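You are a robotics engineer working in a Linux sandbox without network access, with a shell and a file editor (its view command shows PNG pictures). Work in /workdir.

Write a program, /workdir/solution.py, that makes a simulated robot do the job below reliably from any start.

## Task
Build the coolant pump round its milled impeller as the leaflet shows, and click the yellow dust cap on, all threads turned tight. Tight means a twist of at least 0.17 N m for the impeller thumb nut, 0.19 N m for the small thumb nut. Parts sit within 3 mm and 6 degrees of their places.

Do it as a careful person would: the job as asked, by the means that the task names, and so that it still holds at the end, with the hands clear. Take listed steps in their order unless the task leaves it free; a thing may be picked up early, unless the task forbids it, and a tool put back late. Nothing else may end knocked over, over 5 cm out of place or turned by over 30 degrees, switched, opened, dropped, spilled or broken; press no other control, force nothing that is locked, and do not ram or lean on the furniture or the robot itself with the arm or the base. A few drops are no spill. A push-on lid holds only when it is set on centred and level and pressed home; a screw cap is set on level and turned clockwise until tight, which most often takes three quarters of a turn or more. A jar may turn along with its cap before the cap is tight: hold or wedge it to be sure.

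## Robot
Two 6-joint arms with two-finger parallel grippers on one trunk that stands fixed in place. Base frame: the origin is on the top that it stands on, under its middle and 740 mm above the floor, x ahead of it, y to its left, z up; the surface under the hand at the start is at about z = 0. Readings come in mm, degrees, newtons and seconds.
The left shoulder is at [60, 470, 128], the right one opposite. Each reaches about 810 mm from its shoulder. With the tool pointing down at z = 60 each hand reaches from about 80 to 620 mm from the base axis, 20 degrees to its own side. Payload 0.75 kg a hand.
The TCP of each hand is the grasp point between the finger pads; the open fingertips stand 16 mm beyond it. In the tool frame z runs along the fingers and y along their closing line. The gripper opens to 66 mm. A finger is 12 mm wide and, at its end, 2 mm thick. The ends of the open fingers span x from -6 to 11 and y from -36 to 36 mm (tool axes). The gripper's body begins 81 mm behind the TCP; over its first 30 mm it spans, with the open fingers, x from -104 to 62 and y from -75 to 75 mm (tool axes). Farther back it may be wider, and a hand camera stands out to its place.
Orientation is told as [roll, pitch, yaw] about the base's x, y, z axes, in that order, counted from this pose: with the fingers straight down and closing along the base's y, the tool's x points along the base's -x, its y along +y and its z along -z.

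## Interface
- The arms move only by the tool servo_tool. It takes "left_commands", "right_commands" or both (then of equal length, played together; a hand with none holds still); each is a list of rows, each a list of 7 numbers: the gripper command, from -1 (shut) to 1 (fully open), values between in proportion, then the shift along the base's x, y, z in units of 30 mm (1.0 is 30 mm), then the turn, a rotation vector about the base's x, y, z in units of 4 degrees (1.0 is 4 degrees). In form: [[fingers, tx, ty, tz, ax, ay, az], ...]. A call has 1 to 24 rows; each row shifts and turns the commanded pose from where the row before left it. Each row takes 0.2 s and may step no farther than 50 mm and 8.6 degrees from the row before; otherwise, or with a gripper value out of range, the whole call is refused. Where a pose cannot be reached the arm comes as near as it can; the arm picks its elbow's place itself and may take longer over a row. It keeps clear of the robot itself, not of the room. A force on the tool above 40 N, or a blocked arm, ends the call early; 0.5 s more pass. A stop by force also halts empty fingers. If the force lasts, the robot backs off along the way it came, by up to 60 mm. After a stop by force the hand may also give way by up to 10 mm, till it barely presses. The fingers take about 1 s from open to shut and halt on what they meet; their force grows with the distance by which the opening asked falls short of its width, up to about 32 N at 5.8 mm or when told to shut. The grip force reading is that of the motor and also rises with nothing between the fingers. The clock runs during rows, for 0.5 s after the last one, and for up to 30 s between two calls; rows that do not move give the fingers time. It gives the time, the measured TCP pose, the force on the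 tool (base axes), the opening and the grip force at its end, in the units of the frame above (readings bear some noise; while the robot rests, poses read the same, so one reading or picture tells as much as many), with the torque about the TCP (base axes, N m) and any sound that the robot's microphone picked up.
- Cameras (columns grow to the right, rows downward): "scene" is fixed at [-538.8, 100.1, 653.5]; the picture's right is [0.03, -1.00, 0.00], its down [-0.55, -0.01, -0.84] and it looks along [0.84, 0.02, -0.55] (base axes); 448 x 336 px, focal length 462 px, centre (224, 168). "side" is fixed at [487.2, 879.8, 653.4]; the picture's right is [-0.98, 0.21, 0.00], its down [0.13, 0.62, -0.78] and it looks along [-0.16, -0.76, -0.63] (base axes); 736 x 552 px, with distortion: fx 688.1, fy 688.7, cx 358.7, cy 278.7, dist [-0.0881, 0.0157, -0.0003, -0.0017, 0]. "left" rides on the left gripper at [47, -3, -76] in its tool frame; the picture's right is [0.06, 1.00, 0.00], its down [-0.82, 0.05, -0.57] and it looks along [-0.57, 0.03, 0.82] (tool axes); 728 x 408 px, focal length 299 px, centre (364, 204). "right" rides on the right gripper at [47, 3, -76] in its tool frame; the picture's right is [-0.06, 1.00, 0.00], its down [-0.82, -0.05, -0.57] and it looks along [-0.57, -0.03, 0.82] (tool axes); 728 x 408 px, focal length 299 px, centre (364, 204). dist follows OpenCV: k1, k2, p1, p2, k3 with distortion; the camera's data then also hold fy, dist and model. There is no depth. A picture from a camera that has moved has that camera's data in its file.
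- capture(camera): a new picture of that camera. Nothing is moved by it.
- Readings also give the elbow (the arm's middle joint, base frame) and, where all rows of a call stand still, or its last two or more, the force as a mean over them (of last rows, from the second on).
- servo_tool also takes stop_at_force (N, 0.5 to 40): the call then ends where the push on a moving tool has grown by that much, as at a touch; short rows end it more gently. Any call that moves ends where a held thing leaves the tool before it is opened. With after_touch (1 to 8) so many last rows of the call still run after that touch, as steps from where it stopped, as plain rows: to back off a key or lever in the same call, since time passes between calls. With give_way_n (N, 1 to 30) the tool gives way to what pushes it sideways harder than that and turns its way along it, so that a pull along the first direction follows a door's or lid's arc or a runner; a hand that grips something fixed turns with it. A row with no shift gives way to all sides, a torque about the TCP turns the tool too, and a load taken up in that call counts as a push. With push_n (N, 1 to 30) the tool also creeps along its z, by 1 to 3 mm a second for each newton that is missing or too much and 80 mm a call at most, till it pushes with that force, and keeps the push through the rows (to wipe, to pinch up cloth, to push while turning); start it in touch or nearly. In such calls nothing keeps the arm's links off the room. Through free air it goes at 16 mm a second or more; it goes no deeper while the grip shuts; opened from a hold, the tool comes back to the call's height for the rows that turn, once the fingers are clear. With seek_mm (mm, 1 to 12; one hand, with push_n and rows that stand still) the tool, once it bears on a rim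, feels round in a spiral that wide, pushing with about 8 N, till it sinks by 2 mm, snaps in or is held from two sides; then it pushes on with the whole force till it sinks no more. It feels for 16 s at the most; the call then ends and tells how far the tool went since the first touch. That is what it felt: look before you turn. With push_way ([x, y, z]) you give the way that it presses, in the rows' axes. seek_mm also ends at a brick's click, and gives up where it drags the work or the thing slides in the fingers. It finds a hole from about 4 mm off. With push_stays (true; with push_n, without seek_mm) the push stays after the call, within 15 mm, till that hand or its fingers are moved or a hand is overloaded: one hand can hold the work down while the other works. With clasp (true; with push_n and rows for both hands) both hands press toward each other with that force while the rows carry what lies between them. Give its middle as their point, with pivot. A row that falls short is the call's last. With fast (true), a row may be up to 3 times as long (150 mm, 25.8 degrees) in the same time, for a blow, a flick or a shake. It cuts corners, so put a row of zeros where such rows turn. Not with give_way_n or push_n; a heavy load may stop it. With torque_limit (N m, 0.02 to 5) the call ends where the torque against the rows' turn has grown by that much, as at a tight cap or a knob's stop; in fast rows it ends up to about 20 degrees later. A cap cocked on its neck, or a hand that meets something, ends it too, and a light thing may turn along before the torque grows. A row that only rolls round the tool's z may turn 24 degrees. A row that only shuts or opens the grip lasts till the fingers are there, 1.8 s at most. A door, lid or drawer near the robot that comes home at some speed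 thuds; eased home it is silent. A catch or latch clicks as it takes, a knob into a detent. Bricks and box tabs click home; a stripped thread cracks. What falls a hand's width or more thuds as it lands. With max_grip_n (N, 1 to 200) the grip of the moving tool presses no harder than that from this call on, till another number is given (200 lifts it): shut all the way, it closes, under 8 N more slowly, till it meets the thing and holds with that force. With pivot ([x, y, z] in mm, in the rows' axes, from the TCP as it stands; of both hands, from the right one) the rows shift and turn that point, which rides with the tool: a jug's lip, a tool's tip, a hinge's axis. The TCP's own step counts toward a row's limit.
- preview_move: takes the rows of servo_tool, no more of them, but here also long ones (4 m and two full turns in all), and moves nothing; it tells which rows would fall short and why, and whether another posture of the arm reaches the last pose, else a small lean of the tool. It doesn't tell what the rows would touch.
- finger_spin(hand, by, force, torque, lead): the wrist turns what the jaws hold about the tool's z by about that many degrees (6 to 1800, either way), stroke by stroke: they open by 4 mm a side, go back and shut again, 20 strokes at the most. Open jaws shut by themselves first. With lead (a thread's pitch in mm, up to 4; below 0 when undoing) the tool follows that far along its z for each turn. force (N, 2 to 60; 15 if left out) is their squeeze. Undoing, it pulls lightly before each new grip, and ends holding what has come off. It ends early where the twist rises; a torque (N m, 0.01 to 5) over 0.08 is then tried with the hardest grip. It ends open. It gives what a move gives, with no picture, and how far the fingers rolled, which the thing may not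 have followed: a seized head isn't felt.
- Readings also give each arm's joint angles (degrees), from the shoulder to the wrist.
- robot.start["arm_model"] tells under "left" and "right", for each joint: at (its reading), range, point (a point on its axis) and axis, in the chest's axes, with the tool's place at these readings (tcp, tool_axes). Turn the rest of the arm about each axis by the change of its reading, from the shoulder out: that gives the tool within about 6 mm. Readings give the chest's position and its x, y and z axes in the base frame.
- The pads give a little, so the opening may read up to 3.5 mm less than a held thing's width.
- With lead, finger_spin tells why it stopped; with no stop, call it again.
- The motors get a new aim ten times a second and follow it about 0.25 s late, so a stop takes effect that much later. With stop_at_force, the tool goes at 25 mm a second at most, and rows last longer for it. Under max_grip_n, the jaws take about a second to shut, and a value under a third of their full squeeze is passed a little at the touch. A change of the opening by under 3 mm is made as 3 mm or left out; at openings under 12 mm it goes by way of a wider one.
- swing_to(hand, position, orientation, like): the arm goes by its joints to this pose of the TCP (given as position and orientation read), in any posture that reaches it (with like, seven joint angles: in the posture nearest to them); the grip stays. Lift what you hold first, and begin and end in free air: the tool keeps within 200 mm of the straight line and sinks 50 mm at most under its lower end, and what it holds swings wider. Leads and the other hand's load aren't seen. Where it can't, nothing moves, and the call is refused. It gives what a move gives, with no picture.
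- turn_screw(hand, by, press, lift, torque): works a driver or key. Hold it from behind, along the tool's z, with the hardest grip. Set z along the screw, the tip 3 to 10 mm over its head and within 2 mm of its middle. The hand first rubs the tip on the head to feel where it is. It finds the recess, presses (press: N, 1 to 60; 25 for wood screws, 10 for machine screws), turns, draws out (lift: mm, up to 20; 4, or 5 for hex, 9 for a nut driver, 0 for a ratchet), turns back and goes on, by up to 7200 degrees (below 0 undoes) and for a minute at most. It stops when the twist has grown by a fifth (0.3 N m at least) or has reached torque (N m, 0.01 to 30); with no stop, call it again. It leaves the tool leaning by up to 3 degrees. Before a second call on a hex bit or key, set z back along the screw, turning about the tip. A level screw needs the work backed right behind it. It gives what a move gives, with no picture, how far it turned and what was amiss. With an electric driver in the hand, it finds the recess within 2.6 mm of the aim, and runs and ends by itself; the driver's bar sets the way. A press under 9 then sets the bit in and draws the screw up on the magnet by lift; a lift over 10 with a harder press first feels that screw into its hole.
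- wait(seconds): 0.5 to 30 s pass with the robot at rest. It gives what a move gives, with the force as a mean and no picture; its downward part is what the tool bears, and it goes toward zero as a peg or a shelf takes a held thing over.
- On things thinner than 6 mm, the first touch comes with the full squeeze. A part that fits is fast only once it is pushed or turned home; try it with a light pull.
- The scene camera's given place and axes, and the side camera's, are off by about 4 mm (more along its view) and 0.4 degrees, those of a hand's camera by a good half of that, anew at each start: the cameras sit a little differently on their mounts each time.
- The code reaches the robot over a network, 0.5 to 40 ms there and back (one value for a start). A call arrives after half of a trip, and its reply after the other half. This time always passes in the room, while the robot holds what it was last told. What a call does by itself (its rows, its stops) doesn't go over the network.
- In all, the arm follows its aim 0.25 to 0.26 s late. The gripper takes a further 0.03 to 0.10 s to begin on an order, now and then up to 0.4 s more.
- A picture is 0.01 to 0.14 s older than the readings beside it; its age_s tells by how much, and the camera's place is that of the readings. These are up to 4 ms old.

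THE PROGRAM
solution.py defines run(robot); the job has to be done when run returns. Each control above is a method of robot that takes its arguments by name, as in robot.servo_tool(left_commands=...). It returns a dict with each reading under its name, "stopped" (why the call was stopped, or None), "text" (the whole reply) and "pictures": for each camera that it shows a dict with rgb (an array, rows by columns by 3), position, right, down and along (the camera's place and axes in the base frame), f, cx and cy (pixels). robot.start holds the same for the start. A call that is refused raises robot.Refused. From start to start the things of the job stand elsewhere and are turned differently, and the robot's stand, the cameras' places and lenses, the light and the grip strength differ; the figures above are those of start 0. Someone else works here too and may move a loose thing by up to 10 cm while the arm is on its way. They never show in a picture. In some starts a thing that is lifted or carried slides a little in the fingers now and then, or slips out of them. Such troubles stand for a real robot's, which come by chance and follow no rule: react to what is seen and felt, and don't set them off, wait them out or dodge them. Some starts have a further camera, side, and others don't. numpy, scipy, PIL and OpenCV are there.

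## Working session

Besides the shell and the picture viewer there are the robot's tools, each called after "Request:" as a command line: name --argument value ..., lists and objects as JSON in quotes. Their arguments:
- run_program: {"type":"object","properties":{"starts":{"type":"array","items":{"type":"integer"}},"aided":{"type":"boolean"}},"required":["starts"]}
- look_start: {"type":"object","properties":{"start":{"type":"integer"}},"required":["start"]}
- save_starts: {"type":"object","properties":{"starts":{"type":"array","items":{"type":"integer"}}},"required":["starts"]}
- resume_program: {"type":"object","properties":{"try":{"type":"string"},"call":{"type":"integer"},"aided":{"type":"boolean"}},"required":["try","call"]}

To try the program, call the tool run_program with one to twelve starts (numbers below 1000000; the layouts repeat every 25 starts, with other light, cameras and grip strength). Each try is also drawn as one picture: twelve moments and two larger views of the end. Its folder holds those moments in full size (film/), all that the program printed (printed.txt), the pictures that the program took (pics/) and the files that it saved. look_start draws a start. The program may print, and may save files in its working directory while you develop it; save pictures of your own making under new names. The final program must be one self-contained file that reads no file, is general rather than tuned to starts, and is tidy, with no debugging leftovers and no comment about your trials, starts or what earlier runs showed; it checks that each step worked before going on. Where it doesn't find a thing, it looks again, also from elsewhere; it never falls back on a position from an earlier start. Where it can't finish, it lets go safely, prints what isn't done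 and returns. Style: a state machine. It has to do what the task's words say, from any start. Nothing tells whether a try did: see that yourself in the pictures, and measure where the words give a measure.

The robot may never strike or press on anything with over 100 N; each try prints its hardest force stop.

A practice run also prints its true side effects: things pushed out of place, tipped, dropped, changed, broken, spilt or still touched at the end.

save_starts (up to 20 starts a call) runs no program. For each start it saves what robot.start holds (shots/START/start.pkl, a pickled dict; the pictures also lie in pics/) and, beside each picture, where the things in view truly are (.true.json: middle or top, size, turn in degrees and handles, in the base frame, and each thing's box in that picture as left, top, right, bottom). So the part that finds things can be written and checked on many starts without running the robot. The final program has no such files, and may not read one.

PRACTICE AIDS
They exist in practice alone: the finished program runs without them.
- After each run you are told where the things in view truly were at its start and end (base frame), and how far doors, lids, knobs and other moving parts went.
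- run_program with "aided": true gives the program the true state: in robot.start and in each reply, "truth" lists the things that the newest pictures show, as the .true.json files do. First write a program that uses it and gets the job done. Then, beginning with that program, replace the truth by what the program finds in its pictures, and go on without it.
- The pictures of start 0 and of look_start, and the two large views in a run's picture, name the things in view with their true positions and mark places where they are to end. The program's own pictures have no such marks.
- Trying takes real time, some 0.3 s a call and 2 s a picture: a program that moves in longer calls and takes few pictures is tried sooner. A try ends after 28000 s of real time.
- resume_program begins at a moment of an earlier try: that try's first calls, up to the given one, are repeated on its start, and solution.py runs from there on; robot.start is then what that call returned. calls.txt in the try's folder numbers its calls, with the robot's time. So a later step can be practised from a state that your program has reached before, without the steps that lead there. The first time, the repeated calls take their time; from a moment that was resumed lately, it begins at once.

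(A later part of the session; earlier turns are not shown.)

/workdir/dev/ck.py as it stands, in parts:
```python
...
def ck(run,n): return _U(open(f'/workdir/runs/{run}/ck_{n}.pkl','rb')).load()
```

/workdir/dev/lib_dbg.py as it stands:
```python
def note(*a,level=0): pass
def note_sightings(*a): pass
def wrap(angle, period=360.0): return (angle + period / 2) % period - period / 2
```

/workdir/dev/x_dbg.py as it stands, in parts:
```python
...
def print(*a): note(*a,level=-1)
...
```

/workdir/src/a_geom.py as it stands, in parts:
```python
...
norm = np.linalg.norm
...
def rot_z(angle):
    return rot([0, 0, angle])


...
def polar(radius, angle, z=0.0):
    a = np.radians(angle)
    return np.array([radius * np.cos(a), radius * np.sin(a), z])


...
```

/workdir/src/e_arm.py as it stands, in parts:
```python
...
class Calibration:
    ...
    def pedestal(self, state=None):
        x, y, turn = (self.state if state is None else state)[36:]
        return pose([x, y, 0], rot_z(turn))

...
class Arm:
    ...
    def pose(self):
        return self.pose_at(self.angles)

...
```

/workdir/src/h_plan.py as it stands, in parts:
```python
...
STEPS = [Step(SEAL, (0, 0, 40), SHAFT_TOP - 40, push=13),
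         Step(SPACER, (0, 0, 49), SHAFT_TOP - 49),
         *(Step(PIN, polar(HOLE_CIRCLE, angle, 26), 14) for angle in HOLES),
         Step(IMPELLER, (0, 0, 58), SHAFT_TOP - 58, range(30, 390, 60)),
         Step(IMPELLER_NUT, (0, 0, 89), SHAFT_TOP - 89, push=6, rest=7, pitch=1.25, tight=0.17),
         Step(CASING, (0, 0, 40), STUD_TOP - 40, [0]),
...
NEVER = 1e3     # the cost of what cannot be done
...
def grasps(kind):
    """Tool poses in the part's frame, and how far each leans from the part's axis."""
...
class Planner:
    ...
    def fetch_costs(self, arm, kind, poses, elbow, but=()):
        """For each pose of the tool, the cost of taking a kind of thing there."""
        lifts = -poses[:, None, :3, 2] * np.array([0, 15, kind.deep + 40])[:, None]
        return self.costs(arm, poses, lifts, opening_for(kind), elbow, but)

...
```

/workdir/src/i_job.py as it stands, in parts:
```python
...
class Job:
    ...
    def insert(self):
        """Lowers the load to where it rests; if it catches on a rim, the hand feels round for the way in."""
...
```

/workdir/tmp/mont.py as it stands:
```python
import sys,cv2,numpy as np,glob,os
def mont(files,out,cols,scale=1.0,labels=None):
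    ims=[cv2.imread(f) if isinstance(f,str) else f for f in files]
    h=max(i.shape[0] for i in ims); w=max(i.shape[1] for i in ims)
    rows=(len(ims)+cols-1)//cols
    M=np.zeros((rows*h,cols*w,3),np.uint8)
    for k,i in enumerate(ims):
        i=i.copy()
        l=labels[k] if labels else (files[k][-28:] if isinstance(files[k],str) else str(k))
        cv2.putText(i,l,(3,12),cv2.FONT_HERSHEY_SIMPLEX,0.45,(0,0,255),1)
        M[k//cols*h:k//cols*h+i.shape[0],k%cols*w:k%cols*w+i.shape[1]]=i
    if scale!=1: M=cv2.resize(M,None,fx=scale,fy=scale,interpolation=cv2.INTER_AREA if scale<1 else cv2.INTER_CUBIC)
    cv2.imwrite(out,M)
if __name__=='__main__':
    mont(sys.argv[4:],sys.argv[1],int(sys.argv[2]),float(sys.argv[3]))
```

```bash
cd /workdir && cat src/g_room.py; cat dev/ck.py
```

```text
# ---------------------------------------------------------------------- room

def solid(cylinders=(), boxes=()):
    shape = Shape()
    shape.cylinders, shape.boxes = list(cylinders), list(boxes)
    return shape


class Room:
    """What stands where, and ways for the arms that keep clear of it."""

    CELL = 15
    CELLS = np.array([[(x, y, 0.0) for y in range(-690, 751, 15)] for x in range(-330, 751, 15)])

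    def __init__(self, arms):
        self.things, self.pins_left = [], len(POCKETS)
        self.lost = {}                                          # where kinds of part were dropped; they may lie any way
        self.mirages = []                                       # what seemed to be there from afar, but was not
        self.pedestal = Thing(Kind("pedestal", pedestal_shape(), [GREEN, WHITE, BLUE], 100, PLATE, 360), None)
        self.bare = np.zeros(self.CELLS.shape[:2], bool)        # where the table's top has been seen
        self.searched = np.zeros_like(self.bare)                # what has been seen well since a search began
        mast, feet = pose([0, 0, 70], rot([0, -18.4, 0])), [pose(arm.linkage.shoulder * [1, 1, 0]) for arm in arms]
        self.fixtures = [(solid([(0, 0, 45, 0, 0, 40), (0, 0, 32, 0, 40, 95)]), pose()),
                         (solid([(0, 0, 22, 0, 0, 600)]), mast)]
        self.fixtures += [(solid([(0, 0, 105, 0, 0, 20), (0, 0, 80, 0, 20, 150), (-135, 0, 50, 0, 0, 50)]), T)
                          for T in feet]
        self.berth = [(solid([(0, 0, 32, 0, 0, 600)]), mast)]   # about what the robot keeps free round itself
        self.berth += [(solid([(0, 0, 116, 0, 0, 92)], [(-100, 0, 0, 95, 66, 0, 97)]), T) for T in feet]
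        self.dice = np.random.default_rng(0)

    def add_leaflet(self, T):
        """Enters the leaflet's board, its foot, and the wall behind it."""
        self.fixtures += [(solid(boxes=[(0, 0, 0, 218, 8, 0, 312)]), T @ LEAFLET_LEAN),
                          (solid(boxes=[(0, 100, 0, 215, 100, 0, 3), (0, 830, 0, 1200, 600, 0, 1200)]), T)]

    def screens(self):
        return self.fixtures + [(self.pedestal.kind.shape, self.pedestal.T)] * (self.pedestal.T is not None)

    def hiding(self, picture):
        """What may hide a part that is being handled, in a camera's frame."""
        holders = [thing for thing in self.things if thing.kind is HOLDER]
        return [(thing.kind.shape, inverse(picture.camera) @ thing.T) for thing in [self.pedestal, *holders]]

    def forget(self, thing):
        self.things = [other for other in self.things if other is not thing]

    def dismiss(self, thing):
        """Forgets a thing that a close look has not borne out, and keeps it from being seen from afar again."""
        self.forget(thing)
        self.mirages += [thing] * int(thing.scale < 1)

    def lose(self, kind, place):
        self.lost[kind] = place
        self.pins_left += kind is PIN

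    def in_view(self, picture, points, least_scale):
        """Which points a picture shows, steeply and large enough."""
        eye, scale = picture.camera[:3, 3], picture.scale_at(points)
        seen = carry(inverse(picture.camera), points)
        shown = (seen[:, 2] > 60) & (scale > least_scale) & (eye[2] > 0.6 * norm(points[:, :2] - eye[:2], axis=1))
        shown[shown] = picture.shows(picture.project(seen[shown]), 8)
        shown[shown] = ~hidden(points[shown], eye, self.screens(), 10)
        return shown

    def observe(self, picture):
        """Takes in and returns the loose parts that a picture shows, and forgets those that it shows to be gone."""
        cells = self.CELLS.reshape(-1, 3)
        shown = self.in_view(picture, cells, 0.3)
        colours = picture.colours_at(picture.project(carry(inverse(picture.camera), cells[shown])))
        self.bare.reshape(-1)[np.flatnonzero(shown)[colours == TABLE]] = True
        self.searched.reshape(-1)[shown & (picture.scale_at(cells) > 0.7)] = True
        expected = [thing for thing in self.things if not thing.in_holder
                    and self.in_view(picture, thing.T[None, :3, 3], min(0.8 * thing.scale, 1.0))[0]]
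        for thing in expected:
            within = silhouette(picture, thing.kind, thing.T)[0]
            if not thing.kind.mirrors and len(within) and (within == TABLE).mean() > 0.9:
                self.forget(thing)
        kinds = [*LOOSE, *(way for kind in self.lost for way in ([PIN, PIN.fallen[0]] if kind is PIN else kind.fallen))]
        seen = [new for new in sightings(picture, kinds, self.screens(), expected)
                if not any(new.kind is old.kind and new.overlaps(old) and new.scale < 1.3 * old.scale
                           for old in self.mirages)]
        for new in list(seen):
            rivals = [thing for thing in self.things if not thing.in_holder and thing.overlaps(new)]
            better = new.scale > 1.2 and new.likeness > 0.5 or all(new.worth > 0.8 * thing.worth for thing in rivals)
            if better:
                self.things = [thing for thing in self.things if thing not in rivals] + [new]
            pins_known = any(thing.in_holder for thing in self.things)
            if new.kind is HOLDER and new.likeness > 0.45 and (better or not pins_known):
                pins = pins_in(picture, new, self.pins_left > 0)
                if PIN in self.lost and new.scale > 1.1 and all(pin.likeness < 0.45 for pin in pins):
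                    pins = stray_pin(picture, new) or pins
                self.things = [thing for thing in self.things if not thing.in_holder] + pins
                self.pins_left *= bool(pins)
                seen += pins
        note_sightings(picture, seen)  #dbg
        return [thing for thing in seen if thing in self.things]

    def gap(self, middles, radii, but=()):
        """For each set of balls, how near it comes to anything."""
        least = np.full(len(middles), 100.0)
        low, high = middles.min((0, 1)) - 200, middles.max((0, 1)) + 200
        near = [(thing.kind.shape, thing.T) for thing in self.things
                if thing not in but and (thing.T[:3, 3] > low).all() and (thing.T[:3, 3] < high).all()]
        for shape, T in self.screens() + near:
            least = np.minimum(least, (shape.gap(carry(inverse(T), middles)) - radii).min(1))
        for shape, T in self.berth:
            gap = (shape.gap(carry(inverse(T), middles)) - radii).min(1)
            least = np.minimum(least, np.maximum(gap, gap / 5))
        return least

    def free_round(self, points):
        """For each set of points, how far it keeps from anything, and from where no table has been seen."""
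        inland = cv2.distanceTransform(self.bare.astype(np.uint8), cv2.DIST_L2, 5) * self.CELL
        index = np.round((points - self.CELLS[0, 0])[..., :2] / self.CELL).astype(int)
        i, j = np.moveaxis(np.clip(index, 0, np.array(inland.shape) - 1), -1, 0)
        return np.minimum(2 * inland[i, j].min(1), self.gap(points, np.zeros(1)))

    def clearance(self, arm, angles, width, but=(), load=True):
        middles, radii = arm.balls(angles, width, load)
        return np.minimum(self.gap(middles, radii, but), (middles[..., 2] - radii)[:, radii > 15].min(1) + 5)

    def routes(self, arm, goal):
        """Ways to the angles goal, the short, high and clear ones first. At a tight end, they begin with a sidestep."""
        def raised(angles, height, radius):
            T = arm.linkage.forward(angles)
            T[2, 3] = max(T[2, 3], height)
            wrist = T[:3, 3] - arm.linkage.hand * T[:3, 2] - arm.linkage.shoulder
            now = norm(wrist[:2])
            wanted = min(max(now, 190), radius, np.sqrt(max(575 ** 2 - wrist[2] ** 2, 1e4)))
            return arm.linkage.solve(shifted(T, np.r_[wrist[:2] * (wanted / now - 1), 0]))

        def sidestep(angles, gap):
            if gap > 45 and self.dice.random() < 0.7:
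                return angles
            T, (x, y, z, turn) = arm.linkage.forward(angles), self.dice.uniform([-70, -70, 0, -60], [70, 70, 60, 60])
            aside = arm.linkage.solve(pose(T[:3, 3] + (x, y, z), rot_z(turn) @ T[:3, :3]))
            return aside if arm.allows(aside) and abs(aside[5] - angles[5]) < 120 else angles

        def gaps(path):
            middles, radii = arm.balls(path, arm.width if arm.load else max(arm.width, arm.opening))
            return np.minimum(self.gap(middles, radii), (middles[..., 2] - radii).min(1) - 40)

        def way(first, last, height, radius):
            between = [raised(first, height, 600), raised(first, height, radius),
                       raised(last, height, radius), raised(last, height, 600)]
            path = arm.sweep([first, *between * bool(height or radius < 600), last, goal])
            steps, free = np.arange(len(path)), gaps(path)
            wanted = np.minimum(45, np.minimum(ends[0] + 8 * steps, ends[1] + 8 * steps[::-1]))
            return len(path) + 4 * max((wanted - free).max(), 0), free.min(), path

        ends, shapes = gaps([arm.angles, goal]), list(itertools.product((0, 140, 200, 260, 330), (600, 400, 300, 200)))
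        ways = sorted((way(arm.angles, goal, *shape) for shape in shapes), key=lambda w: w[0])
        note(f"  route gap {ways[0][1]:.0f} ends", ends, level=0 if ways[0][1] < min(*ends, 25) - 3 else 3)  #dbg
        yield from (path for _, least, path in ways[:3] if least > min(*ends, 25) - 3)
        ways += [way(sidestep(arm.angles, ends[0]), sidestep(goal, ends[1]), *shape) for shape in shapes * 12]
        note("  detours", [(round(w[0]), round(w[1])) for w in sorted(ways, key=lambda w: w[0])[:4]])  #dbg
        yield from (path for _, _, path in sorted(ways, key=lambda w: w[0])[:10])
import sys; sys.path.insert(0,'/workdir/dev')
from lib import *
class _U(pickle.Unpickler):
    def persistent_load(s,p):
        if p[0]=='robot': return None
        if p[0]=='step': return STEPS[p[1]]
        if p[0]=='kind': k=[k for k in list(globals().values()) if isinstance(k,Kind) and k.name==p[1]][0].upright; return k.fallen[p[2]] if p[2:] else k
        return globals()[p[1]]
    def find_class(s,m,n):
        import lib
        if hasattr(lib,n) and not m.startswith(('numpy','collections','builtins')): return getattr(lib,n)
        return super().find_class(m,n)
def ck(run,n): return _U(open(f'/workdir/runs/{run}/ck_{n}.pkl','rb')).load()
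```

```bash
cd /workdir && cat src/e_arm.py; cat dev/build.sh; cat dev/lib.py | head -40
```

```text
# ---------------------------------------------------------------------- arms

def spin(axis, angles):
    """Turns about the y (1) or z (2) axis, for an array of angles."""
    i, j = (axis + 1) % 3, (axis + 2) % 3
    a = np.radians(angles)
    R = np.zeros(a.shape + (3, 3))
    R[..., axis, axis] = 1
    R[..., i, i] = R[..., j, j] = np.cos(a)
    R[..., j, i] = np.sin(a)
    R[..., i, j] = -np.sin(a)
    return R


class Linkage:
    """An arm's ideal geometry. Its angles are waist, shoulder, elbow, roll, pitch and twist."""

    def __init__(self, model, chest):
        points = np.array(model["point"], float)
        self.shoulder = points[1] + chest
        upper = points[3] - points[1]
        self.upper = rot([0, -model["at"][1], 0]) @ [np.hypot(*upper[:2]) * np.sign(model["at"][1] + 11.2), 0, upper[2]]
        self.fore, self.hand = norm(points[5] - points[3]), norm(model["tcp"] - points[5])

    def joints(self, angles):
        """The elbow, the wrist and the tool's pose, for one set of angles or many."""
        a = np.moveaxis(np.asarray(angles, float), -1, 0)
        waist = spin(2, a[0])
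        forearm = waist @ spin(1, a[1] + a[2])
        elbow = self.shoulder + waist @ spin(1, a[1]) @ self.upper
        wrist = elbow + self.fore * forearm[..., 2]
        T = np.zeros(a[0].shape + (4, 4))
        T[..., :3, :3] = forearm @ spin(2, a[3]) @ spin(1, a[4]) @ spin(2, a[5])
        T[..., :3, 3], T[..., 3, 3] = wrist + self.hand * T[..., :3, 2], 1
        return elbow, wrist, T

    def forward(self, angles):
        return self.joints(angles)[2]

    def solve(self, T):
        """The angles for one pose or many; out of reach, the arm is stretched toward it."""
        x, y, z = np.moveaxis(T[..., :3, 3] - self.hand * T[..., :3, 2] - self.shoulder, -1, 0)
        span, upper, crook = np.sqrt(x * x + y * y + z * z), norm(self.upper), bearing(self.upper[::-2])
        bend = np.arccos(np.clip((span ** 2 - upper ** 2 - self.fore ** 2) / (2 * upper * self.fore), -1, 1))
        lean = np.arctan2(np.hypot(x, y), z) - np.arctan2(self.fore * np.sin(bend), upper + self.fore * np.cos(bend))
        waist, shoulder, elbow = np.degrees(np.arctan2(y, x)), np.degrees(lean) - crook, np.degrees(bend) + crook
        R = np.swapaxes(spin(2, waist) @ spin(1, shoulder + elbow), -1, -2) @ T[..., :3, :3]
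        wrist = np.degrees([np.arctan2(R[..., 1, 2], R[..., 0, 2]), np.arccos(np.clip(R[..., 2, 2], -1, 1)),
                            np.arctan2(R[..., 2, 1], -R[..., 2, 0])])
        return np.stack([waist, shoulder, elbow, *wrist], -1)


class Calibration:
    """A Kalman filter that learns, from pictures of the pedestal, where it stands and how the arms err.

    For each arm: six offsets of the joints, six of its foot, and six for the coarseness of the present
    readings. Then the pedestal's x, y and turn.
    """

    COARSE = 0.045
    SPREAD = [1.0, 0.5, 0.5, 2.0, 2.0, 4.0] + [1.2, 1.2, 1.0, 0.2, 0.2, 0.2] + [COARSE] * 6
    DRIFT = [0.01] * 6 + [0.03] * 3 + [0.005] * 3 + [0] * 6

    def __init__(self):
        self.state = np.zeros(39)
        self.doubt = np.diag(np.r_[self.SPREAD, self.SPREAD, 50, 50, 20] ** 2)

    def errors(self, arm, state=None):
        part = (self.state if state is None else state)[18 * arm.number:]
        foot = pose(arm.linkage.shoulder)
        return part[:6] + part[12:18], nudge(foot, part[6:12]) @ inverse(foot)

    def pedestal(self, state=None):
        x, y, turn = (self.state if state is None else state)[36:]
        return pose([x, y, 0], rot_z(turn))

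    def forget(self, numbers, values, spreads):
        self.state[numbers] = values
        self.doubt[numbers, :] = self.doubt[:, numbers] = 0
        self.doubt[numbers, numbers] = np.square(spreads)

    def pedestal_anew(self, T):
        self.forget([36, 37, 38], [T[0, 3], T[1, 3], bearing(T[:3, 0])], [50, 50, 20])

    def arm_anew(self, arm):
        self.forget(18 * arm.number + np.arange(18), 0, self.SPREAD)
        arm.calibrated = False

    def pedestal_nudged(self):
        self.doubt[36:, 36:] += np.diag([0.8, 0.8, 0.4]) ** 2

    def joints_moved(self, arm, moved):
        self.forget(18 * arm.number + 12 + np.flatnonzero(moved), 0, self.COARSE)

    def learn(self, arm, fit, gate):
        """Takes in a fit of the pedestal, unless it is too unlikely. Tells whether it did."""
        def miss(state):
            offsets, foot = self.errors(arm, state)
            camera = foot @ arm.linkage.forward(arm.angles + offsets) @ arm.mount
            return step_between(fit.T, inverse(camera) @ self.pedestal(state))

        noise = 2 * np.linalg.inv(fit.information) + np.diag([0.12, 0.12, 0.2, 0.06, 0.06, 0.04]) ** 2
        doubt = self.doubt + np.diag(np.r_[self.DRIFT, self.DRIFT, 0.05, 0.05, 0.03] ** 2)
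        state, J = self.state, np.zeros((6, 39))
        for _ in range(3):
            now = miss(state)
            for i in np.r_[18 * arm.number + np.arange(18), 36:39]:
                J[:, i] = (miss(state + 0.01 * (np.arange(39) == i)) - now) / 0.01
            news, weight = J @ (state - self.state) - now, np.linalg.inv(J @ doubt @ J.T + noise)
            gain = doubt @ J.T @ weight
            state = self.state + gain @ news
        if news @ weight @ news > gate:
            return False
        self.state, self.doubt = state, doubt - gain @ J @ doubt
        self.doubt = (self.doubt + self.doubt.T) / 2
        return True


class Trouble(Exception):
    """A move did not go as it should."""


class NoWay(Trouble):
    """The robot's own body or its joints bar every way to a pose."""


class Arm:
    """One arm. Poses are true ones, as far as the calibration knows; angles are those of the motors.

    A soft joint with friction rests off its aim: by its droop, and by its play times slack, which is
    1 or -1 after it has moved, less after its aim has turned back, and more while it presses on something.
    """

    FINE = np.array([0.04, 0.08, 0.05, 0.04, 0.04, 0.12])
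    LOWEST = np.array([-172, -100, 30, -170, 10, -168])
    HIGHEST = np.array([172, 68, 168, 170, 122, 168])
    OPEN = 66.0

    def __init__(self, robot, hand, calibration):
        self.robot, self.hand, self.calibration = robot, hand, calibration
        self.number = list(MOUNTS).index(hand)
        self.linkage = Linkage(robot.start["arm_model"][hand], np.array(robot.start["chest position"], float))
        self.angles, self.trim = np.zeros(6), np.zeros(6)       # trim is what the model of the droop misses
        self.opening, self.mount, self.calibrated = self.OPEN, MOUNTS[hand], False
        self.load, self.held = None, None       # the thing in the fingers, and its pose in the tool frame
        self.view = None                        # a picture with open fingers, for judging what others would show
        self.snapped = False                    # whether something has been heard to snap home
        self.take_readings(robot.start)
        self.aim, self.adrift = self.angles + self.droop(self.angles), True

    def take_readings(self, reply):
        axes = Rotation.from_euler("xyz", reply[self.hand + "_orientation"], degrees=True).as_matrix() @ DOWN
        before, self.angles = self.angles, self.linkage.solve(pose(reply[self.hand + "_position"], axes))
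        self.calibration.joints_moved(self, np.abs(self.angles - before) > self.FINE)
        self.width, self.reply = reply[self.hand + "_width"], reply
        self.snapped |= any(line.startswith("heard") and "snap" in line for line in reply.get("text", "").splitlines())

    def pose_at(self, angles):
        offsets, foot = self.calibration.errors(self)
        return foot @ self.linkage.forward(angles + offsets)

    def angles_for(self, T):
        offsets, foot = self.calibration.errors(self)
        return self.linkage.solve(inverse(foot) @ T) - offsets

    def allows(self, angles):
        within = ((angles > self.LOWEST) & (angles < self.HIGHEST)).all(-1)
        return within & (angles[..., 2] < 177 + 0.41 * angles[..., 1])

    @property
    def pose(self):
        return self.pose_at(self.angles)

    def miss(self, T, point):
        """The way from a point of the tool to where it is at pose T."""
        return carry(T, point) - carry(self.pose, point)

    @property
    def torque(self):
        """The twist with which the hand's load resists a clockwise turn."""
        return -float(np.dot(self.reply[self.hand + "_wrist_torque"], self.linkage.forward(self.angles)[:3, 2]))

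    @property
    def push(self):
        """The force with which the hand presses down."""
        return self.reply[self.hand + "_ft_force"][2]

    def droop(self, angles):
        elbow, wrist, T = self.linkage.joints(angles)
        elbow, wrist, tool = (norm((point - self.linkage.shoulder)[:2]) for point in (elbow, wrist, T[:3, 3]))
        elbow *= np.sign(angles[1] + bearing(self.linkage.upper[::-2]))
        weight = self.load.kind.weight if self.load else 0
        return np.array([0, -0.0028 * wrist - weight * tool / 2300,
                         -0.00115 * (wrist - elbow) - weight * (tool - elbow) / 4000, 0, -0.06, 0])

    def play(self, angles):
        radius = norm((self.linkage.joints(angles)[1] - self.linkage.shoulder)[:2])
        return np.array([0.12, 0.27 + 0.0019 * radius, 0.46, 0.1, 0.24, 0.16])

    def aim_for(self, angles, slack):
        return angles + self.droop(angles) + self.trim + slack * self.play(angles)

    @property
    def slack(self):
        return (self.aim - self.aim_for(self.angles, 0)) / self.play(self.angles)

    def balls(self, angles, width, load=True):
        """The middles and radii of balls that fill the arm, the hand and its load, for a list of angles."""
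        offsets, foot = self.calibration.errors(self)
        elbow, wrist, T = self.linkage.joints(np.asarray(angles) + offsets)
        hand = hand_balls(width)
        if load and self.load:
            part = self.load.kind.balls()
            hand = np.vstack([hand, np.c_[carry(self.held, part[:, :3]), part[:, 3]]])
        along = np.linspace(0, 1, 6)[:, None]
        middles = np.concatenate([hand[:, :3] @ np.swapaxes(T[:, :3, :3], 1, 2) + T[:, None, :3, 3],
                                  elbow[:, None] * (1 - along) + wrist[:, None] * along], 1)
        return carry(foot, middles), np.r_[hand[:, 3], np.full(6, 38.0)]

    def look(self):
        return self.mounted(Picture(self.robot.capture(camera=self.hand)["pictures"][self.hand]))

    def mounted(self, picture, width=None):
        """Gives a picture of this hand's camera its place, and masks the fingers."""
        picture.camera, picture.doubt = self.pose @ self.mount, (2, 0.4, 0.4) if self.calibrated else (15, 4, 4)
        covered = np.zeros_like(picture.free)
        for outline in finger_outlines(width or self.width):
            cv2.fillPoly(covered, [np.round(picture.project(carry(inverse(self.mount), outline))).astype(np.int32)], 1)
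        picture.free = 1 - cv2.dilate(covered, np.ones((7, 7), np.uint8))
        return picture

    def find_mount(self, picture):
        """Finds from the open fingers' outlines how the camera sits on the hand. Tells whether it did."""
        picture.free[:] = 1
        for shift in itertools.product((0, -4, 4), repeat=3):
            fit = picture.fit(fingers_shape(self.width), inverse(shifted(MOUNTS[self.hand], shift)),
                              (2, 2, 2, 0.25, 0.25, 0.25), reaches=(20, 10, 5, 2.5, 1.5))
            if fit.share > 0.75:
                self.mount = inverse(fit.T)
                self.view = self.mounted(picture)
                note("mount", self.hand, shift, fit.share, self.mount[:3, 3] - MOUNTS[self.hand][:3, 3])  #dbg
                return True
        return False

    def anchor(self):
        """Makes the robot's aim known again after a call that ended early, without moving the arm."""
        if self.adrift:
            aim = self.aim_for(self.angles, 0)
            T = self.linkage.forward(aim)
            orientation = Rotation.from_matrix(T[:3, :3] @ DOWN).as_euler("xyz", degrees=True)
            try:
                reply = self.robot.swing_to(hand=self.hand, position=T[:3, 3].tolist(),
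                                            orientation=orientation.tolist(),
                                            like=list(self.reply[self.hand + "_joint angles"]))
            except self.robot.Refused:
                return
            self.take_readings(reply)
            self.aim, self.adrift = aim, bool(reply["stopped"])

    def rows(self, aims):
        poses = self.linkage.forward(np.array(aims))
        return [[self.opening / 33 - 1, *((B[:3, 3] - A[:3, 3]) / 30).tolist(),
                 *(rotvec(B[:3, :3] @ A[:3, :3].T) / 4).tolist()] for A, B in zip(poses, poses[1:])]

    def reaches(self, path):
        """Asks the robot whether it can go through a list of angles."""
        self.anchor()
        path = np.array([self.angles, *path])[np.unique(np.linspace(0, len(path), 25).round().astype(int))]
        rows = self.rows([self.aim, *(self.aim_for(b, np.sign(b - a)) for a, b in zip(path, path[1:]))])
        text = self.robot.preview_move(**{self.hand + "_commands": rows})["text"]
        if "fall short" in text: note("  preview", text[:260].replace("\n", " "))  #dbg
        return "fall short" not in text

    def send(self, aims, told=np.zeros(6), way=np.zeros(6), **options):
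        """Takes the aim through a list of angles, so that the joints move as told, at last in the given way.

        Tells whether the call ran to its end.
        """
        start = self.angles
        reply = self.robot.servo_tool(**{self.hand + "_commands": self.rows([self.aim, *aims])}, **options)
        self.take_readings(reply)
        self.calibration.joints_moved(self, np.abs(told) > self.FINE)
        if reply["stopped"] or "short by" in reply["text"]:
            note("  stopped:", reply["stopped"] or [l[:400] for l in reply["text"].splitlines() if "short by" in l], level=2 if options else 0)  #dbg
            self.aim, self.adrift = self.angles, True
            self.check_load()
            return False
        JOINTS.append((SPY.n, self.hand, self.aim, aims[-1], start, self.angles, told, self.trim, self.droop(self.angles), self.reply[self.hand + "_ft_force"], len(aims)))  #dbg
        self.aim = aims[-1]
        free = (np.abs(told) > 0.1) & (np.abs(self.angles - start - told) < 0.4 * np.abs(told))
        limit = 0.1 + 0.4 * self.play(self.angles)
        self.trim = np.clip(self.trim + free * (self.aim - self.aim_for(self.angles, way)), -limit, limit)
        self.check_load()
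        return True

    def check_load(self):
        left = "held thing left" in (self.reply["stopped"] or "")
        if self.load and (left or self.width < 0.4 * self.load.kind.width):
            raise Trouble(f"the {self.load.kind.name} has slipped out of the fingers")

    def bridge(self, start, end, shift=46, turn=8):
        """Angles from start to end that lie a row apart at most."""
        step = step_between(*self.linkage.forward(np.array([start, end])))
        return list(np.linspace(start, end, int(max(norm(step[:3]) / shift, norm(step[3:]) / turn)) + 2)[1:])

    def follow(self, path):
        """Takes the joints through a list of angles, making up for the play wherever one turns back."""
        self.anchor()
        path = list(path)
        while path:
            start, slack, reached, aims = self.angles, np.clip(self.slack, -1, 1), self.angles, []
            while path and len(aims) < 20:
                step = path.pop(0) - reached
                moving = np.abs(step) > self.FINE
                slack, reached = np.where(moving, np.sign(step), slack), reached + step * moving
                aims += self.bridge(aims[-1] if aims else self.aim, self.aim_for(reached, slack))
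            if not self.send(aims[:24], reached - start, slack):
                return False
        return True

    def sweep(self, stations):
        """A smooth list of angles through the stations, a row apart.

        A stretched arm goes slowly, for its joints' friction reads as a large force on the tool.
        """
        stations = np.array([self.angles, *stations])
        legs = [np.linspace(a, b, 12, endpoint=False) for a, b in zip(stations, stations[1:])]
        fine = np.vstack([*legs, stations[-1]])
        poses = self.linkage.forward(fine)
        shifts = norm(np.diff(poses[:, :3, 3], axis=0), axis=1)
        turns = norm(rotvec(poses[1:, :3, :3] @ np.swapaxes(poses[:-1, :3, :3], 1, 2)), axis=1)
        paces = np.interp(fine[1:, 2], (43, 56), (10, 40))
        rows = np.r_[0, np.cumsum(np.maximum(shifts / paces, turns / 7) + 1e-9)]
        marks = np.linspace(0, 1, int(rows[-1]) + 3)
        marks = rows[-1] * np.interp(marks, (0, marks[1], marks[-2], 1), (0, marks[1] / 2, (marks[-2] + 1) / 2, 1))
        return np.array([np.interp(marks[1:], rows, column) for column in fine.T]).T

    def glide(self, T, pace=12.0):
        """Goes to a pose along a straight line, by pace mm a row."""
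        start = self.pose
        step = step_between(start, T)
        count = int(max(norm(step[:3]) / pace, norm(step[3:]) / 6)) + 1
        return self.follow([self.angles_for(nudge(start, step * (k + 1) / count)) for k in range(count)])

    def rise(self, height, pace=10.0):
        """Goes straight up till the tool is that high."""
        goal = shifted(self.pose, [0, 0, height - self.pose[2, 3]])
        for _ in range(3):
            if self.pose[2, 3] < height - 5:
                self.glide(goal, pace)

    def creep(self, step, pace=3.0):
        """Shifts the tool without turning it. Only the waist's play is made up for, so that this
        is exact as long as the tool goes on sinking."""
        self.anchor()
        goal = self.angles_for(shifted(self.pose, step))
        now, then = self.linkage.forward(np.array([self.angles, goal]))[:, :3, 3]
        step, told, slack = then - now, goal - self.angles, self.slack[0]
        if abs(told[0]) > self.FINE[0] and np.sign(told[0]) * slack < 1:
            loose = np.radians((np.sign(told[0]) - slack) * self.play(goal)[0])
            step += np.cross(UP, now - self.linkage.shoulder) * loose
        start, count = self.linkage.forward(self.aim), min(int(norm(step) / pace) + 1, 24)
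        return self.send([self.linkage.solve(shifted(start, step * (k + 1) / count)) for k in range(count)],
                         told, np.sign(told))

    def ease(self, slack=0.9):
        """Takes back so much of the aim that the tool no longer presses."""
        self.anchor()
        self.send(self.bridge(self.aim, self.aim_for(self.angles, np.clip(self.slack, -slack, slack)), shift=4))

    def twist(self, by, pace=23.0, **options):
        """Turns the last joint alone, by pace degrees a row; clockwise from above is positive."""
        self.anchor()
        turn = np.array([0, 0, 0, 0, 0, by])
        aims = np.linspace(self.aim, self.aim + turn, int(abs(by) / pace) + 2)[1:]
        return self.send(aims, turn, np.sign(turn), **options)

    def seek(self, force):
        """Lets the robot feel round for the hole beneath the load, and push it in."""
        self.send([self.aim], push_n=force, seek_mm=3, push_way=[0, 0, -1])
        self.aim, self.adrift = self.aim_for(self.angles, 0), True

    def grip(self, opening, force=200):
        self.opening = float(np.clip(opening, 0, self.OPEN))
        self.send([self.aim], max_grip_n=force)


#!/bin/bash
# build.sh final | build.sh [FROM-checkpoint] [stop-state stop-step]
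cd /workdir
if [ "$1" = final ]; then cat src/*.py | grep -v '#dbg' > solution.py
else cat src/*.py dev/x_dbg.py > solution.py; echo "FROM='$1'; STOP_AT=('$2',${3:-0})" >> solution.py; fi
python3 -c "import ast;ast.parse(open('solution.py').read())"
import sys,glob,pickle,json,time
sys.path.insert(0,'/workdir/tmp')
for _f in sorted(glob.glob('/workdir/src/*.py')): exec(compile(open(_f).read(),_f,'exec'))
np.set_printoptions(suppress=True,precision=2,linewidth=190)
from mont import mont
exec(open('/workdir/dev/lib_dbg.py').read())
def overlay(pic,items,s=2,box=None,gam=1.):
    im=cv2.resize(pic.rgb[:,:,::-1],None,fx=s,fy=s,interpolation=cv2.INTER_CUBIC)
    if gam!=1: im=cv2.convertScaleAbs((im/255.)**gam*255)
    for it in items:
        sh,T=it[:2]; scr=it[2] if len(it)>2 else ()
        _,P,uv,n,w=pic.visible_edges(sh,T,scr)
        if not len(uv): continue
        off,st,br=pic.find_edges(uv,n,1.5)
        for p,o,t in zip(uv,off,st):
            cv2.circle(im,tuple(int(x) for x in np.round(((p+.5)*s-.5)*16)),int(16*max(1,s/3)),(0,255,0) if abs(o)<.8 and t>3 else (0,0,255),-1,cv2.LINE_AA,4)
    if box: im=im[int(box[1]*s):int(box[3]*s),int(box[0]*s):int(box[2]*s)]
    return im
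def read_pose(r,h): return pose(r[h+'_position'],Rotation.from_euler('xyz',r[h+'_orientation'],degrees=True).as_matrix()@DOWN)
def shape_fit(make,par,free,views,rounds=6,reach=(3,2,1.5,1.5,1.5,1.5),spread=(30,30,30,8,8,8),sig=2.,verbose=True):
    """views: list of [pic,T,extra]; joint GN over shape params and poses"""
    par=dict(par); p0=dict(par)
    for it in range(rounds):
        A=np.eye(len(free))/sig**2; bb=np.array([(p0[k]-par[k])/sig**2 for k in free]); sc=[]
        for v in views:
            pic=v[0]; ex=v[2:] ; sh=make(par,*ex)
            f=pic.fit(sh,v[1],spread,reaches=(reach[min(it,len(reach)-1)],)); v[1]=T=f.T; sc.append(f.share)
            idx,P,uv,n,w=pic.visible_edges(sh,T); r=reach[min(it,len(reach)-1)]
            if len(idx)<8: continue
            off,st,br=pic.find_edges(uv,n,r); eye=inverse(T)[:3,3]
            Js=[]
            for k in free:
                P2=make({**par,k:par[k]+.01},*ex).edges(eye)[0][idx]; Js.append(((pic.project(carry(T,P2))-uv)*n).sum(1)/.01)
            Jp=[((pic.project(carry(nudge(T,np.eye(6)[i]*.01),P))-uv)*n).sum(1)/.01 for i in range(6)]+[-br]
            Js=np.array(Js).T; Jp=np.array(Jp).T
            W=w*st**2/(st**2+9)/(1+(off/(r/2.5))**2)**2/.25
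            Hp=Jp.T@(Jp*W[:,None])+np.diag(1/np.r_[spread,.25]**2); C=Js.T@(Jp*W[:,None]); Hi=np.linalg.inv(Hp)
            A+=Js.T@(Js*W[:,None])-C@Hi@C.T; bb+=Js.T@(W*off)-C@Hi@(Jp.T@(W*off))
        d=np.linalg.solve(A,bb)
        for k,x in zip(free,d): par[k]+=x
```

```bash
cd /workdir && sed -n 336,370p runs/048_start42007/log.txt | cut -c1-200; ls tmp/*.py | tr '\n' ' '; python3 - <<'E'
import json,glob,numpy as np,collections
d=collections.defaultdict(list)
for s in range(25):
    seen={}
    for f in glob.glob(f'/workdir/shots/{s}/**/*.true.json',recursive=True):
        t=json.load(open(f))
        items=t if isinstance(t,list) else t.get('things',t)
        for it in items:
            seen[it['name']]=it
    if s==0: print(list(seen.values())[0], list(seen))
    for n,it in seen.items():
        p=np.array(it.get('middle',it.get('top')))[:2]
        d[n].append(min(np.linalg.norm(p-[60,470]),np.linalg.norm(p-[60,-470])))
for n,v in d.items(): print(n,len(v),np.round(np.sort(v)[-6:]))
E
```

```text
0 [384] == next_step casing t=0
0 [384] == find casing t=0
0 [384] == approach casing t=0
0 [384]  plan left lean -8 direct True [-36.6  44.6  56.1  -2.   72.1 -15.7] [500.7  88.7  -2.8]
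3 [384]   route gap 51 ends [37.3 87.1]
1 [387]   sees casing-casing 501,88 0.86/1.4
1 [387]  plan left lean -8 direct True [-36.6  44.6  56.1  -2.   72.2 -15.9] [500.6  88.4  -2.7]
0 [388] == pick casing t=0
1 [392]   spot share 0.03 [-1.1 -2.4 -0.7 -0.  -0.   0.1]
0 [392] == approach casing t=0
0 [392]  plan left lean -8 direct True [-40.   42.6  59.8  -9.8  72.4  42.9] [500.6  88.4  -2.7]
3 [392]   route gap 10 ends [ 5.3 87.1]
1 [395]   sees 
0 [395] == find casing t=0
0 [395] == search casing t=0
3 [395]   route gap 99 ends [ 87.2 100. ]
2 [398]   pin share 0.62 n 22 scale 0.39
2 [398]   pin share 0.52 n 22 scale 0.39
1 [398]   sees dowel-holder 64,-184 0.85/0.4, inlet-cover 259,-142 0.80/0.3, casing-casing 574,56 0.76/0.3, small-nut 83,-266 0.83/0.4, small-nut -59,-203 0.82/0.4, small-nut 321,-59 0.82/0.3, dust-ca
0 [398] == find casing t=0
0 [398] == approach casing t=0
0 [398] == find casing t=0
0 [398] == search casing t=0
2 [399]   pin share 0.62 n 22 scale 0.39
2 [399]   pin share 0.53 n 22 scale 0.39
1 [399]   sees dowel-holder 64,-184 0.86/0.4, inlet-cover 259,-142 0.80/0.3, small-nut 83,-266 0.83/0.4, small-nut 321,-59 0.82/0.3, small-nut -59,-203 0.81/0.4, dust-cap -38,-103 0.74/0.4
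3 [399]   route gap 100 ends [100. 100.]
1 [403]   sees casing-casing 582,47 0.81/1.0, inlet-cover 263,-146 0.82/0.8, small-nut 328,-62 0.79/0.8
0 [403] == find casing t=0
0 [403] == approach casing t=0
0 [403] == find casing t=0
0 [403] == search casing t=0
3 [403]   route gap 100 ends [100. 100.]
2 [406]   pin share 0.62 n 22 scale 0.39
2 [406]   pin share 0.52 n 22 scale 0.39
tmp/b1.py tmp/b2.py tmp/ba.py tmp/before.py tmp/c1.py tmp/c2.py tmp/c3.py tmp/c4.py tmp/c5.py tmp/c6.py tmp/c7.py tmp/c8.py tmp/d1.py tmp/d2.py tmp/d3.py tmp/e.py tmp/e1.py tmp/e2.py tmp/e3.py tmp/e4.py tmp/exp1.py tmp/exp218.py tmp/f2.py tmp/f3.py tmp/f4.py tmp/f5.py tmp/fake.py tmp/fall.py tmp/final_v11.py tmp/fing.py tmp/fing2.py tmp/fr.py tmp/fr2.py tmp/fr3.py tmp/fr4.py tmp/fr5.py tmp/g1.py tmp/h1.py tmp/h2.py tmp/h3.py tmp/i1.py tmp/inner.py tmp/j1.py tmp/j2.py tmp/j3.py tmp/k1.py tmp/k2.py tmp/k3.py tmp/k4.py tmp/l1.py tmp/leaf.py tmp/mont.py tmp/p1.py tmp/pins.py tmp/r1.py tmp/rp.py tmp/rp2.py tmp/rp3.py tmp/s1.py tmp/s2.py tmp/s3.py tmp/s4.py tmp/s5.py tmp/s6.py tmp/s7.py tmp/t1.py tmp/t10.py tmp/t11.py tmp/t12.py tmp/t13.py tmp/t14.py tmp/t15.py tmp/t2.py tmp/t3.py tmp/t4.py tmp/t5.py tmp/t6.py tmp/t7.py tmp/t8.py tmp/t9.py tmp/unused.py tmp/v1.py tmp/v2.py tmp/x_creep.py tmp/x_drop.py tmp/x_lost.py tmp/x_slip.py tmp/x_tip.py tmp/z.py {'name': 'shaft seal', 'centre': [609.0, 191.0, 5.0], 'size': [28.0, 28.0, 9.0], 'yaw': 0.0, 'tilt': 0, 'foot_top_z': [0.0, 9.0], 'box': [324, 272, 343, 289]} ['shaft seal', 'bronze spacer', 'milled impeller', 'dowel pin', 'pump casing', 'inlet cover', 'impeller thumb nut', 'dust cap', 'small thumb nut', 'pump pedestal', 'leaflet', 'dowel holder']Traceback (most recent call last):
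  File "<stdin>", line 12, in <module>
IndexError: too many indices for array: array is 0-dimensional, but 1 were indexed
```

```bash
cd /workdir && python3 - <<'E'
import json,glob,numpy as np,collections
d=collections.defaultdict(list)
for s in range(25):
    seen={}
    for f in glob.glob(f'/workdir/shots/{s}/**/*.true.json',recursive=True):
        t=json.load(open(f))
        items=t if isinstance(t,list) else t.get('things',t)
        for it in items:
            seen[it['name'],round(it['centre'][0]/10),round(it['centre'][1]/10)]=it
    for (n,_,_),it in seen.items():
        p=np.array(it['centre'])[:2]
        d[n].append(min(np.linalg.norm(p-[60,470]),np.linalg.norm(p-[60,-470])))
for n,v in d.items(): print(n,len(v),np.round(np.sort(v)[-8:]), np.round(np.sort(v)[:4]))
E
cat > tmp/far.py <<'E'
import sys; sys.path.insert(0,'/workdir/dev')
from ck import *
import lib
n,truth,job,name=ck('048_start42007',388)
room,pl=job.room,job.planner
arm=job.arms[0]
print('ped',room.pedestal.T[:3,3], 'hand',arm.linkage.hand, arm.linkage.fore, norm(arm.linkage.upper))
room.things=[]
for step in [STEPS[i] for i in (0,1,4,5,6,7,8,11)]:
    out=[]
    for r in range(600,800,20):
        ok=0
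        for turn in (0,25,50):
            T=pose(arm.linkage.shoulder*[1,1,0]+polar(r,-20),rot_z(turn))
            g,l=grasps(step.kind)
            c=pl.fetch_costs(arm,step.kind,T@g,38)+(l/8)**2
            ok+=c.min()<NEVER/2
        out.append(f"{r}:{ok}({l[c.argmin()]})")
    print(step.kind.name,*out)
E
python3 tmp/far.py
```

```text
shaft seal 25 [450. 455. 458. 461. 470. 524. 528. 616.] [268. 276. 302. 305.]
bronze spacer 24 [360. 372. 391. 421. 436. 443. 453. 560.] [215. 235. 238. 245.]
milled impeller 25 [453. 495. 511. 519. 522. 523. 582. 623.] [153. 223. 241. 248.]
dowel pin 49 [383. 384. 384. 384. 391. 418. 425. 467.] [158. 191. 233. 238.]
pump casing 25 [540. 541. 544. 562. 578. 585. 603. 633.] [180. 338. 342. 390.]
inlet cover 25 [441. 444. 445. 460. 462. 471. 479. 541.] [226. 229. 255. 273.]
impeller thumb nut 25 [469. 505. 553. 572. 581. 584. 587. 591.] [167. 227. 236. 294.]
dust cap 25 [387. 393. 424. 426. 464. 482. 492. 583.] [138. 150. 189. 211.]
small thumb nut 75 [509. 521. 532. 533. 535. 543. 545. 567.] [140. 164. 165. 192.]
pump pedestal 23 [472. 473. 473. 473. 473. 473. 473. 490.] [411. 411. 411. 411.]
leaflet 25 [630. 633. 639. 683. 690. 735. 746. 749.] [477. 510. 524. 525.]
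dowel holder 21 [332. 349. 353. 365. 366. 371. 375. 446.] [173. 252. 257. 260.]
ped [275.45  50.91   0.  ] hand 199.72007911073936 299.94009401878907 305.91686779254263
shaft seal 600:3(16) 620:3(16) 640:3(24) 660:3(30) 680:3(30) 700:0(0) 720:0(0) 740:0(0) 760:0(0) 780:0(0)
bronze spacer 600:3(16) 620:3(16) 640:3(24) 660:3(30) 680:3(30) 700:0(0) 720:0(0) 740:0(0) 760:0(0) 780:0(0)
impeller 600:3(16) 620:3(24) 640:3(24) 660:3(30) 680:2(30) 700:0(0) 720:0(0) 740:0(0) 760:0(0) 780:0(0)
impeller thumb nut 600:3(16) 620:3(16) 640:3(24) 660:3(30) 680:3(30) 700:0(0) 720:0(0) 740:0(0) 760:0(0) 780:0(0)
casing 600:3(16) 620:3(16) 640:2(16) 660:0(0) 680:0(0) 700:0(0) 720:0(0) 740:0(0) 760:0(0) 780:0(0)
inlet cover 600:3(16) 620:3(24) 640:3(24) 660:3(30) 680:3(30) 700:0(0) 720:0(0) 740:0(0) 760:0(0) 780:0(0)
small thumb nut 600:3(16) 620:3(16) 640:3(24) 660:3(30) 680:3(30) 700:0(0) 720:0(0) 740:0(0) 760:0(0) 780:0(0)
dust cap 600:3(16) 620:3(16) 640:3(24) 660:3(30) 680:3(30) 700:0(0) 720:0(0) 740:0(0) 760:0(0) 780:0(0)
```

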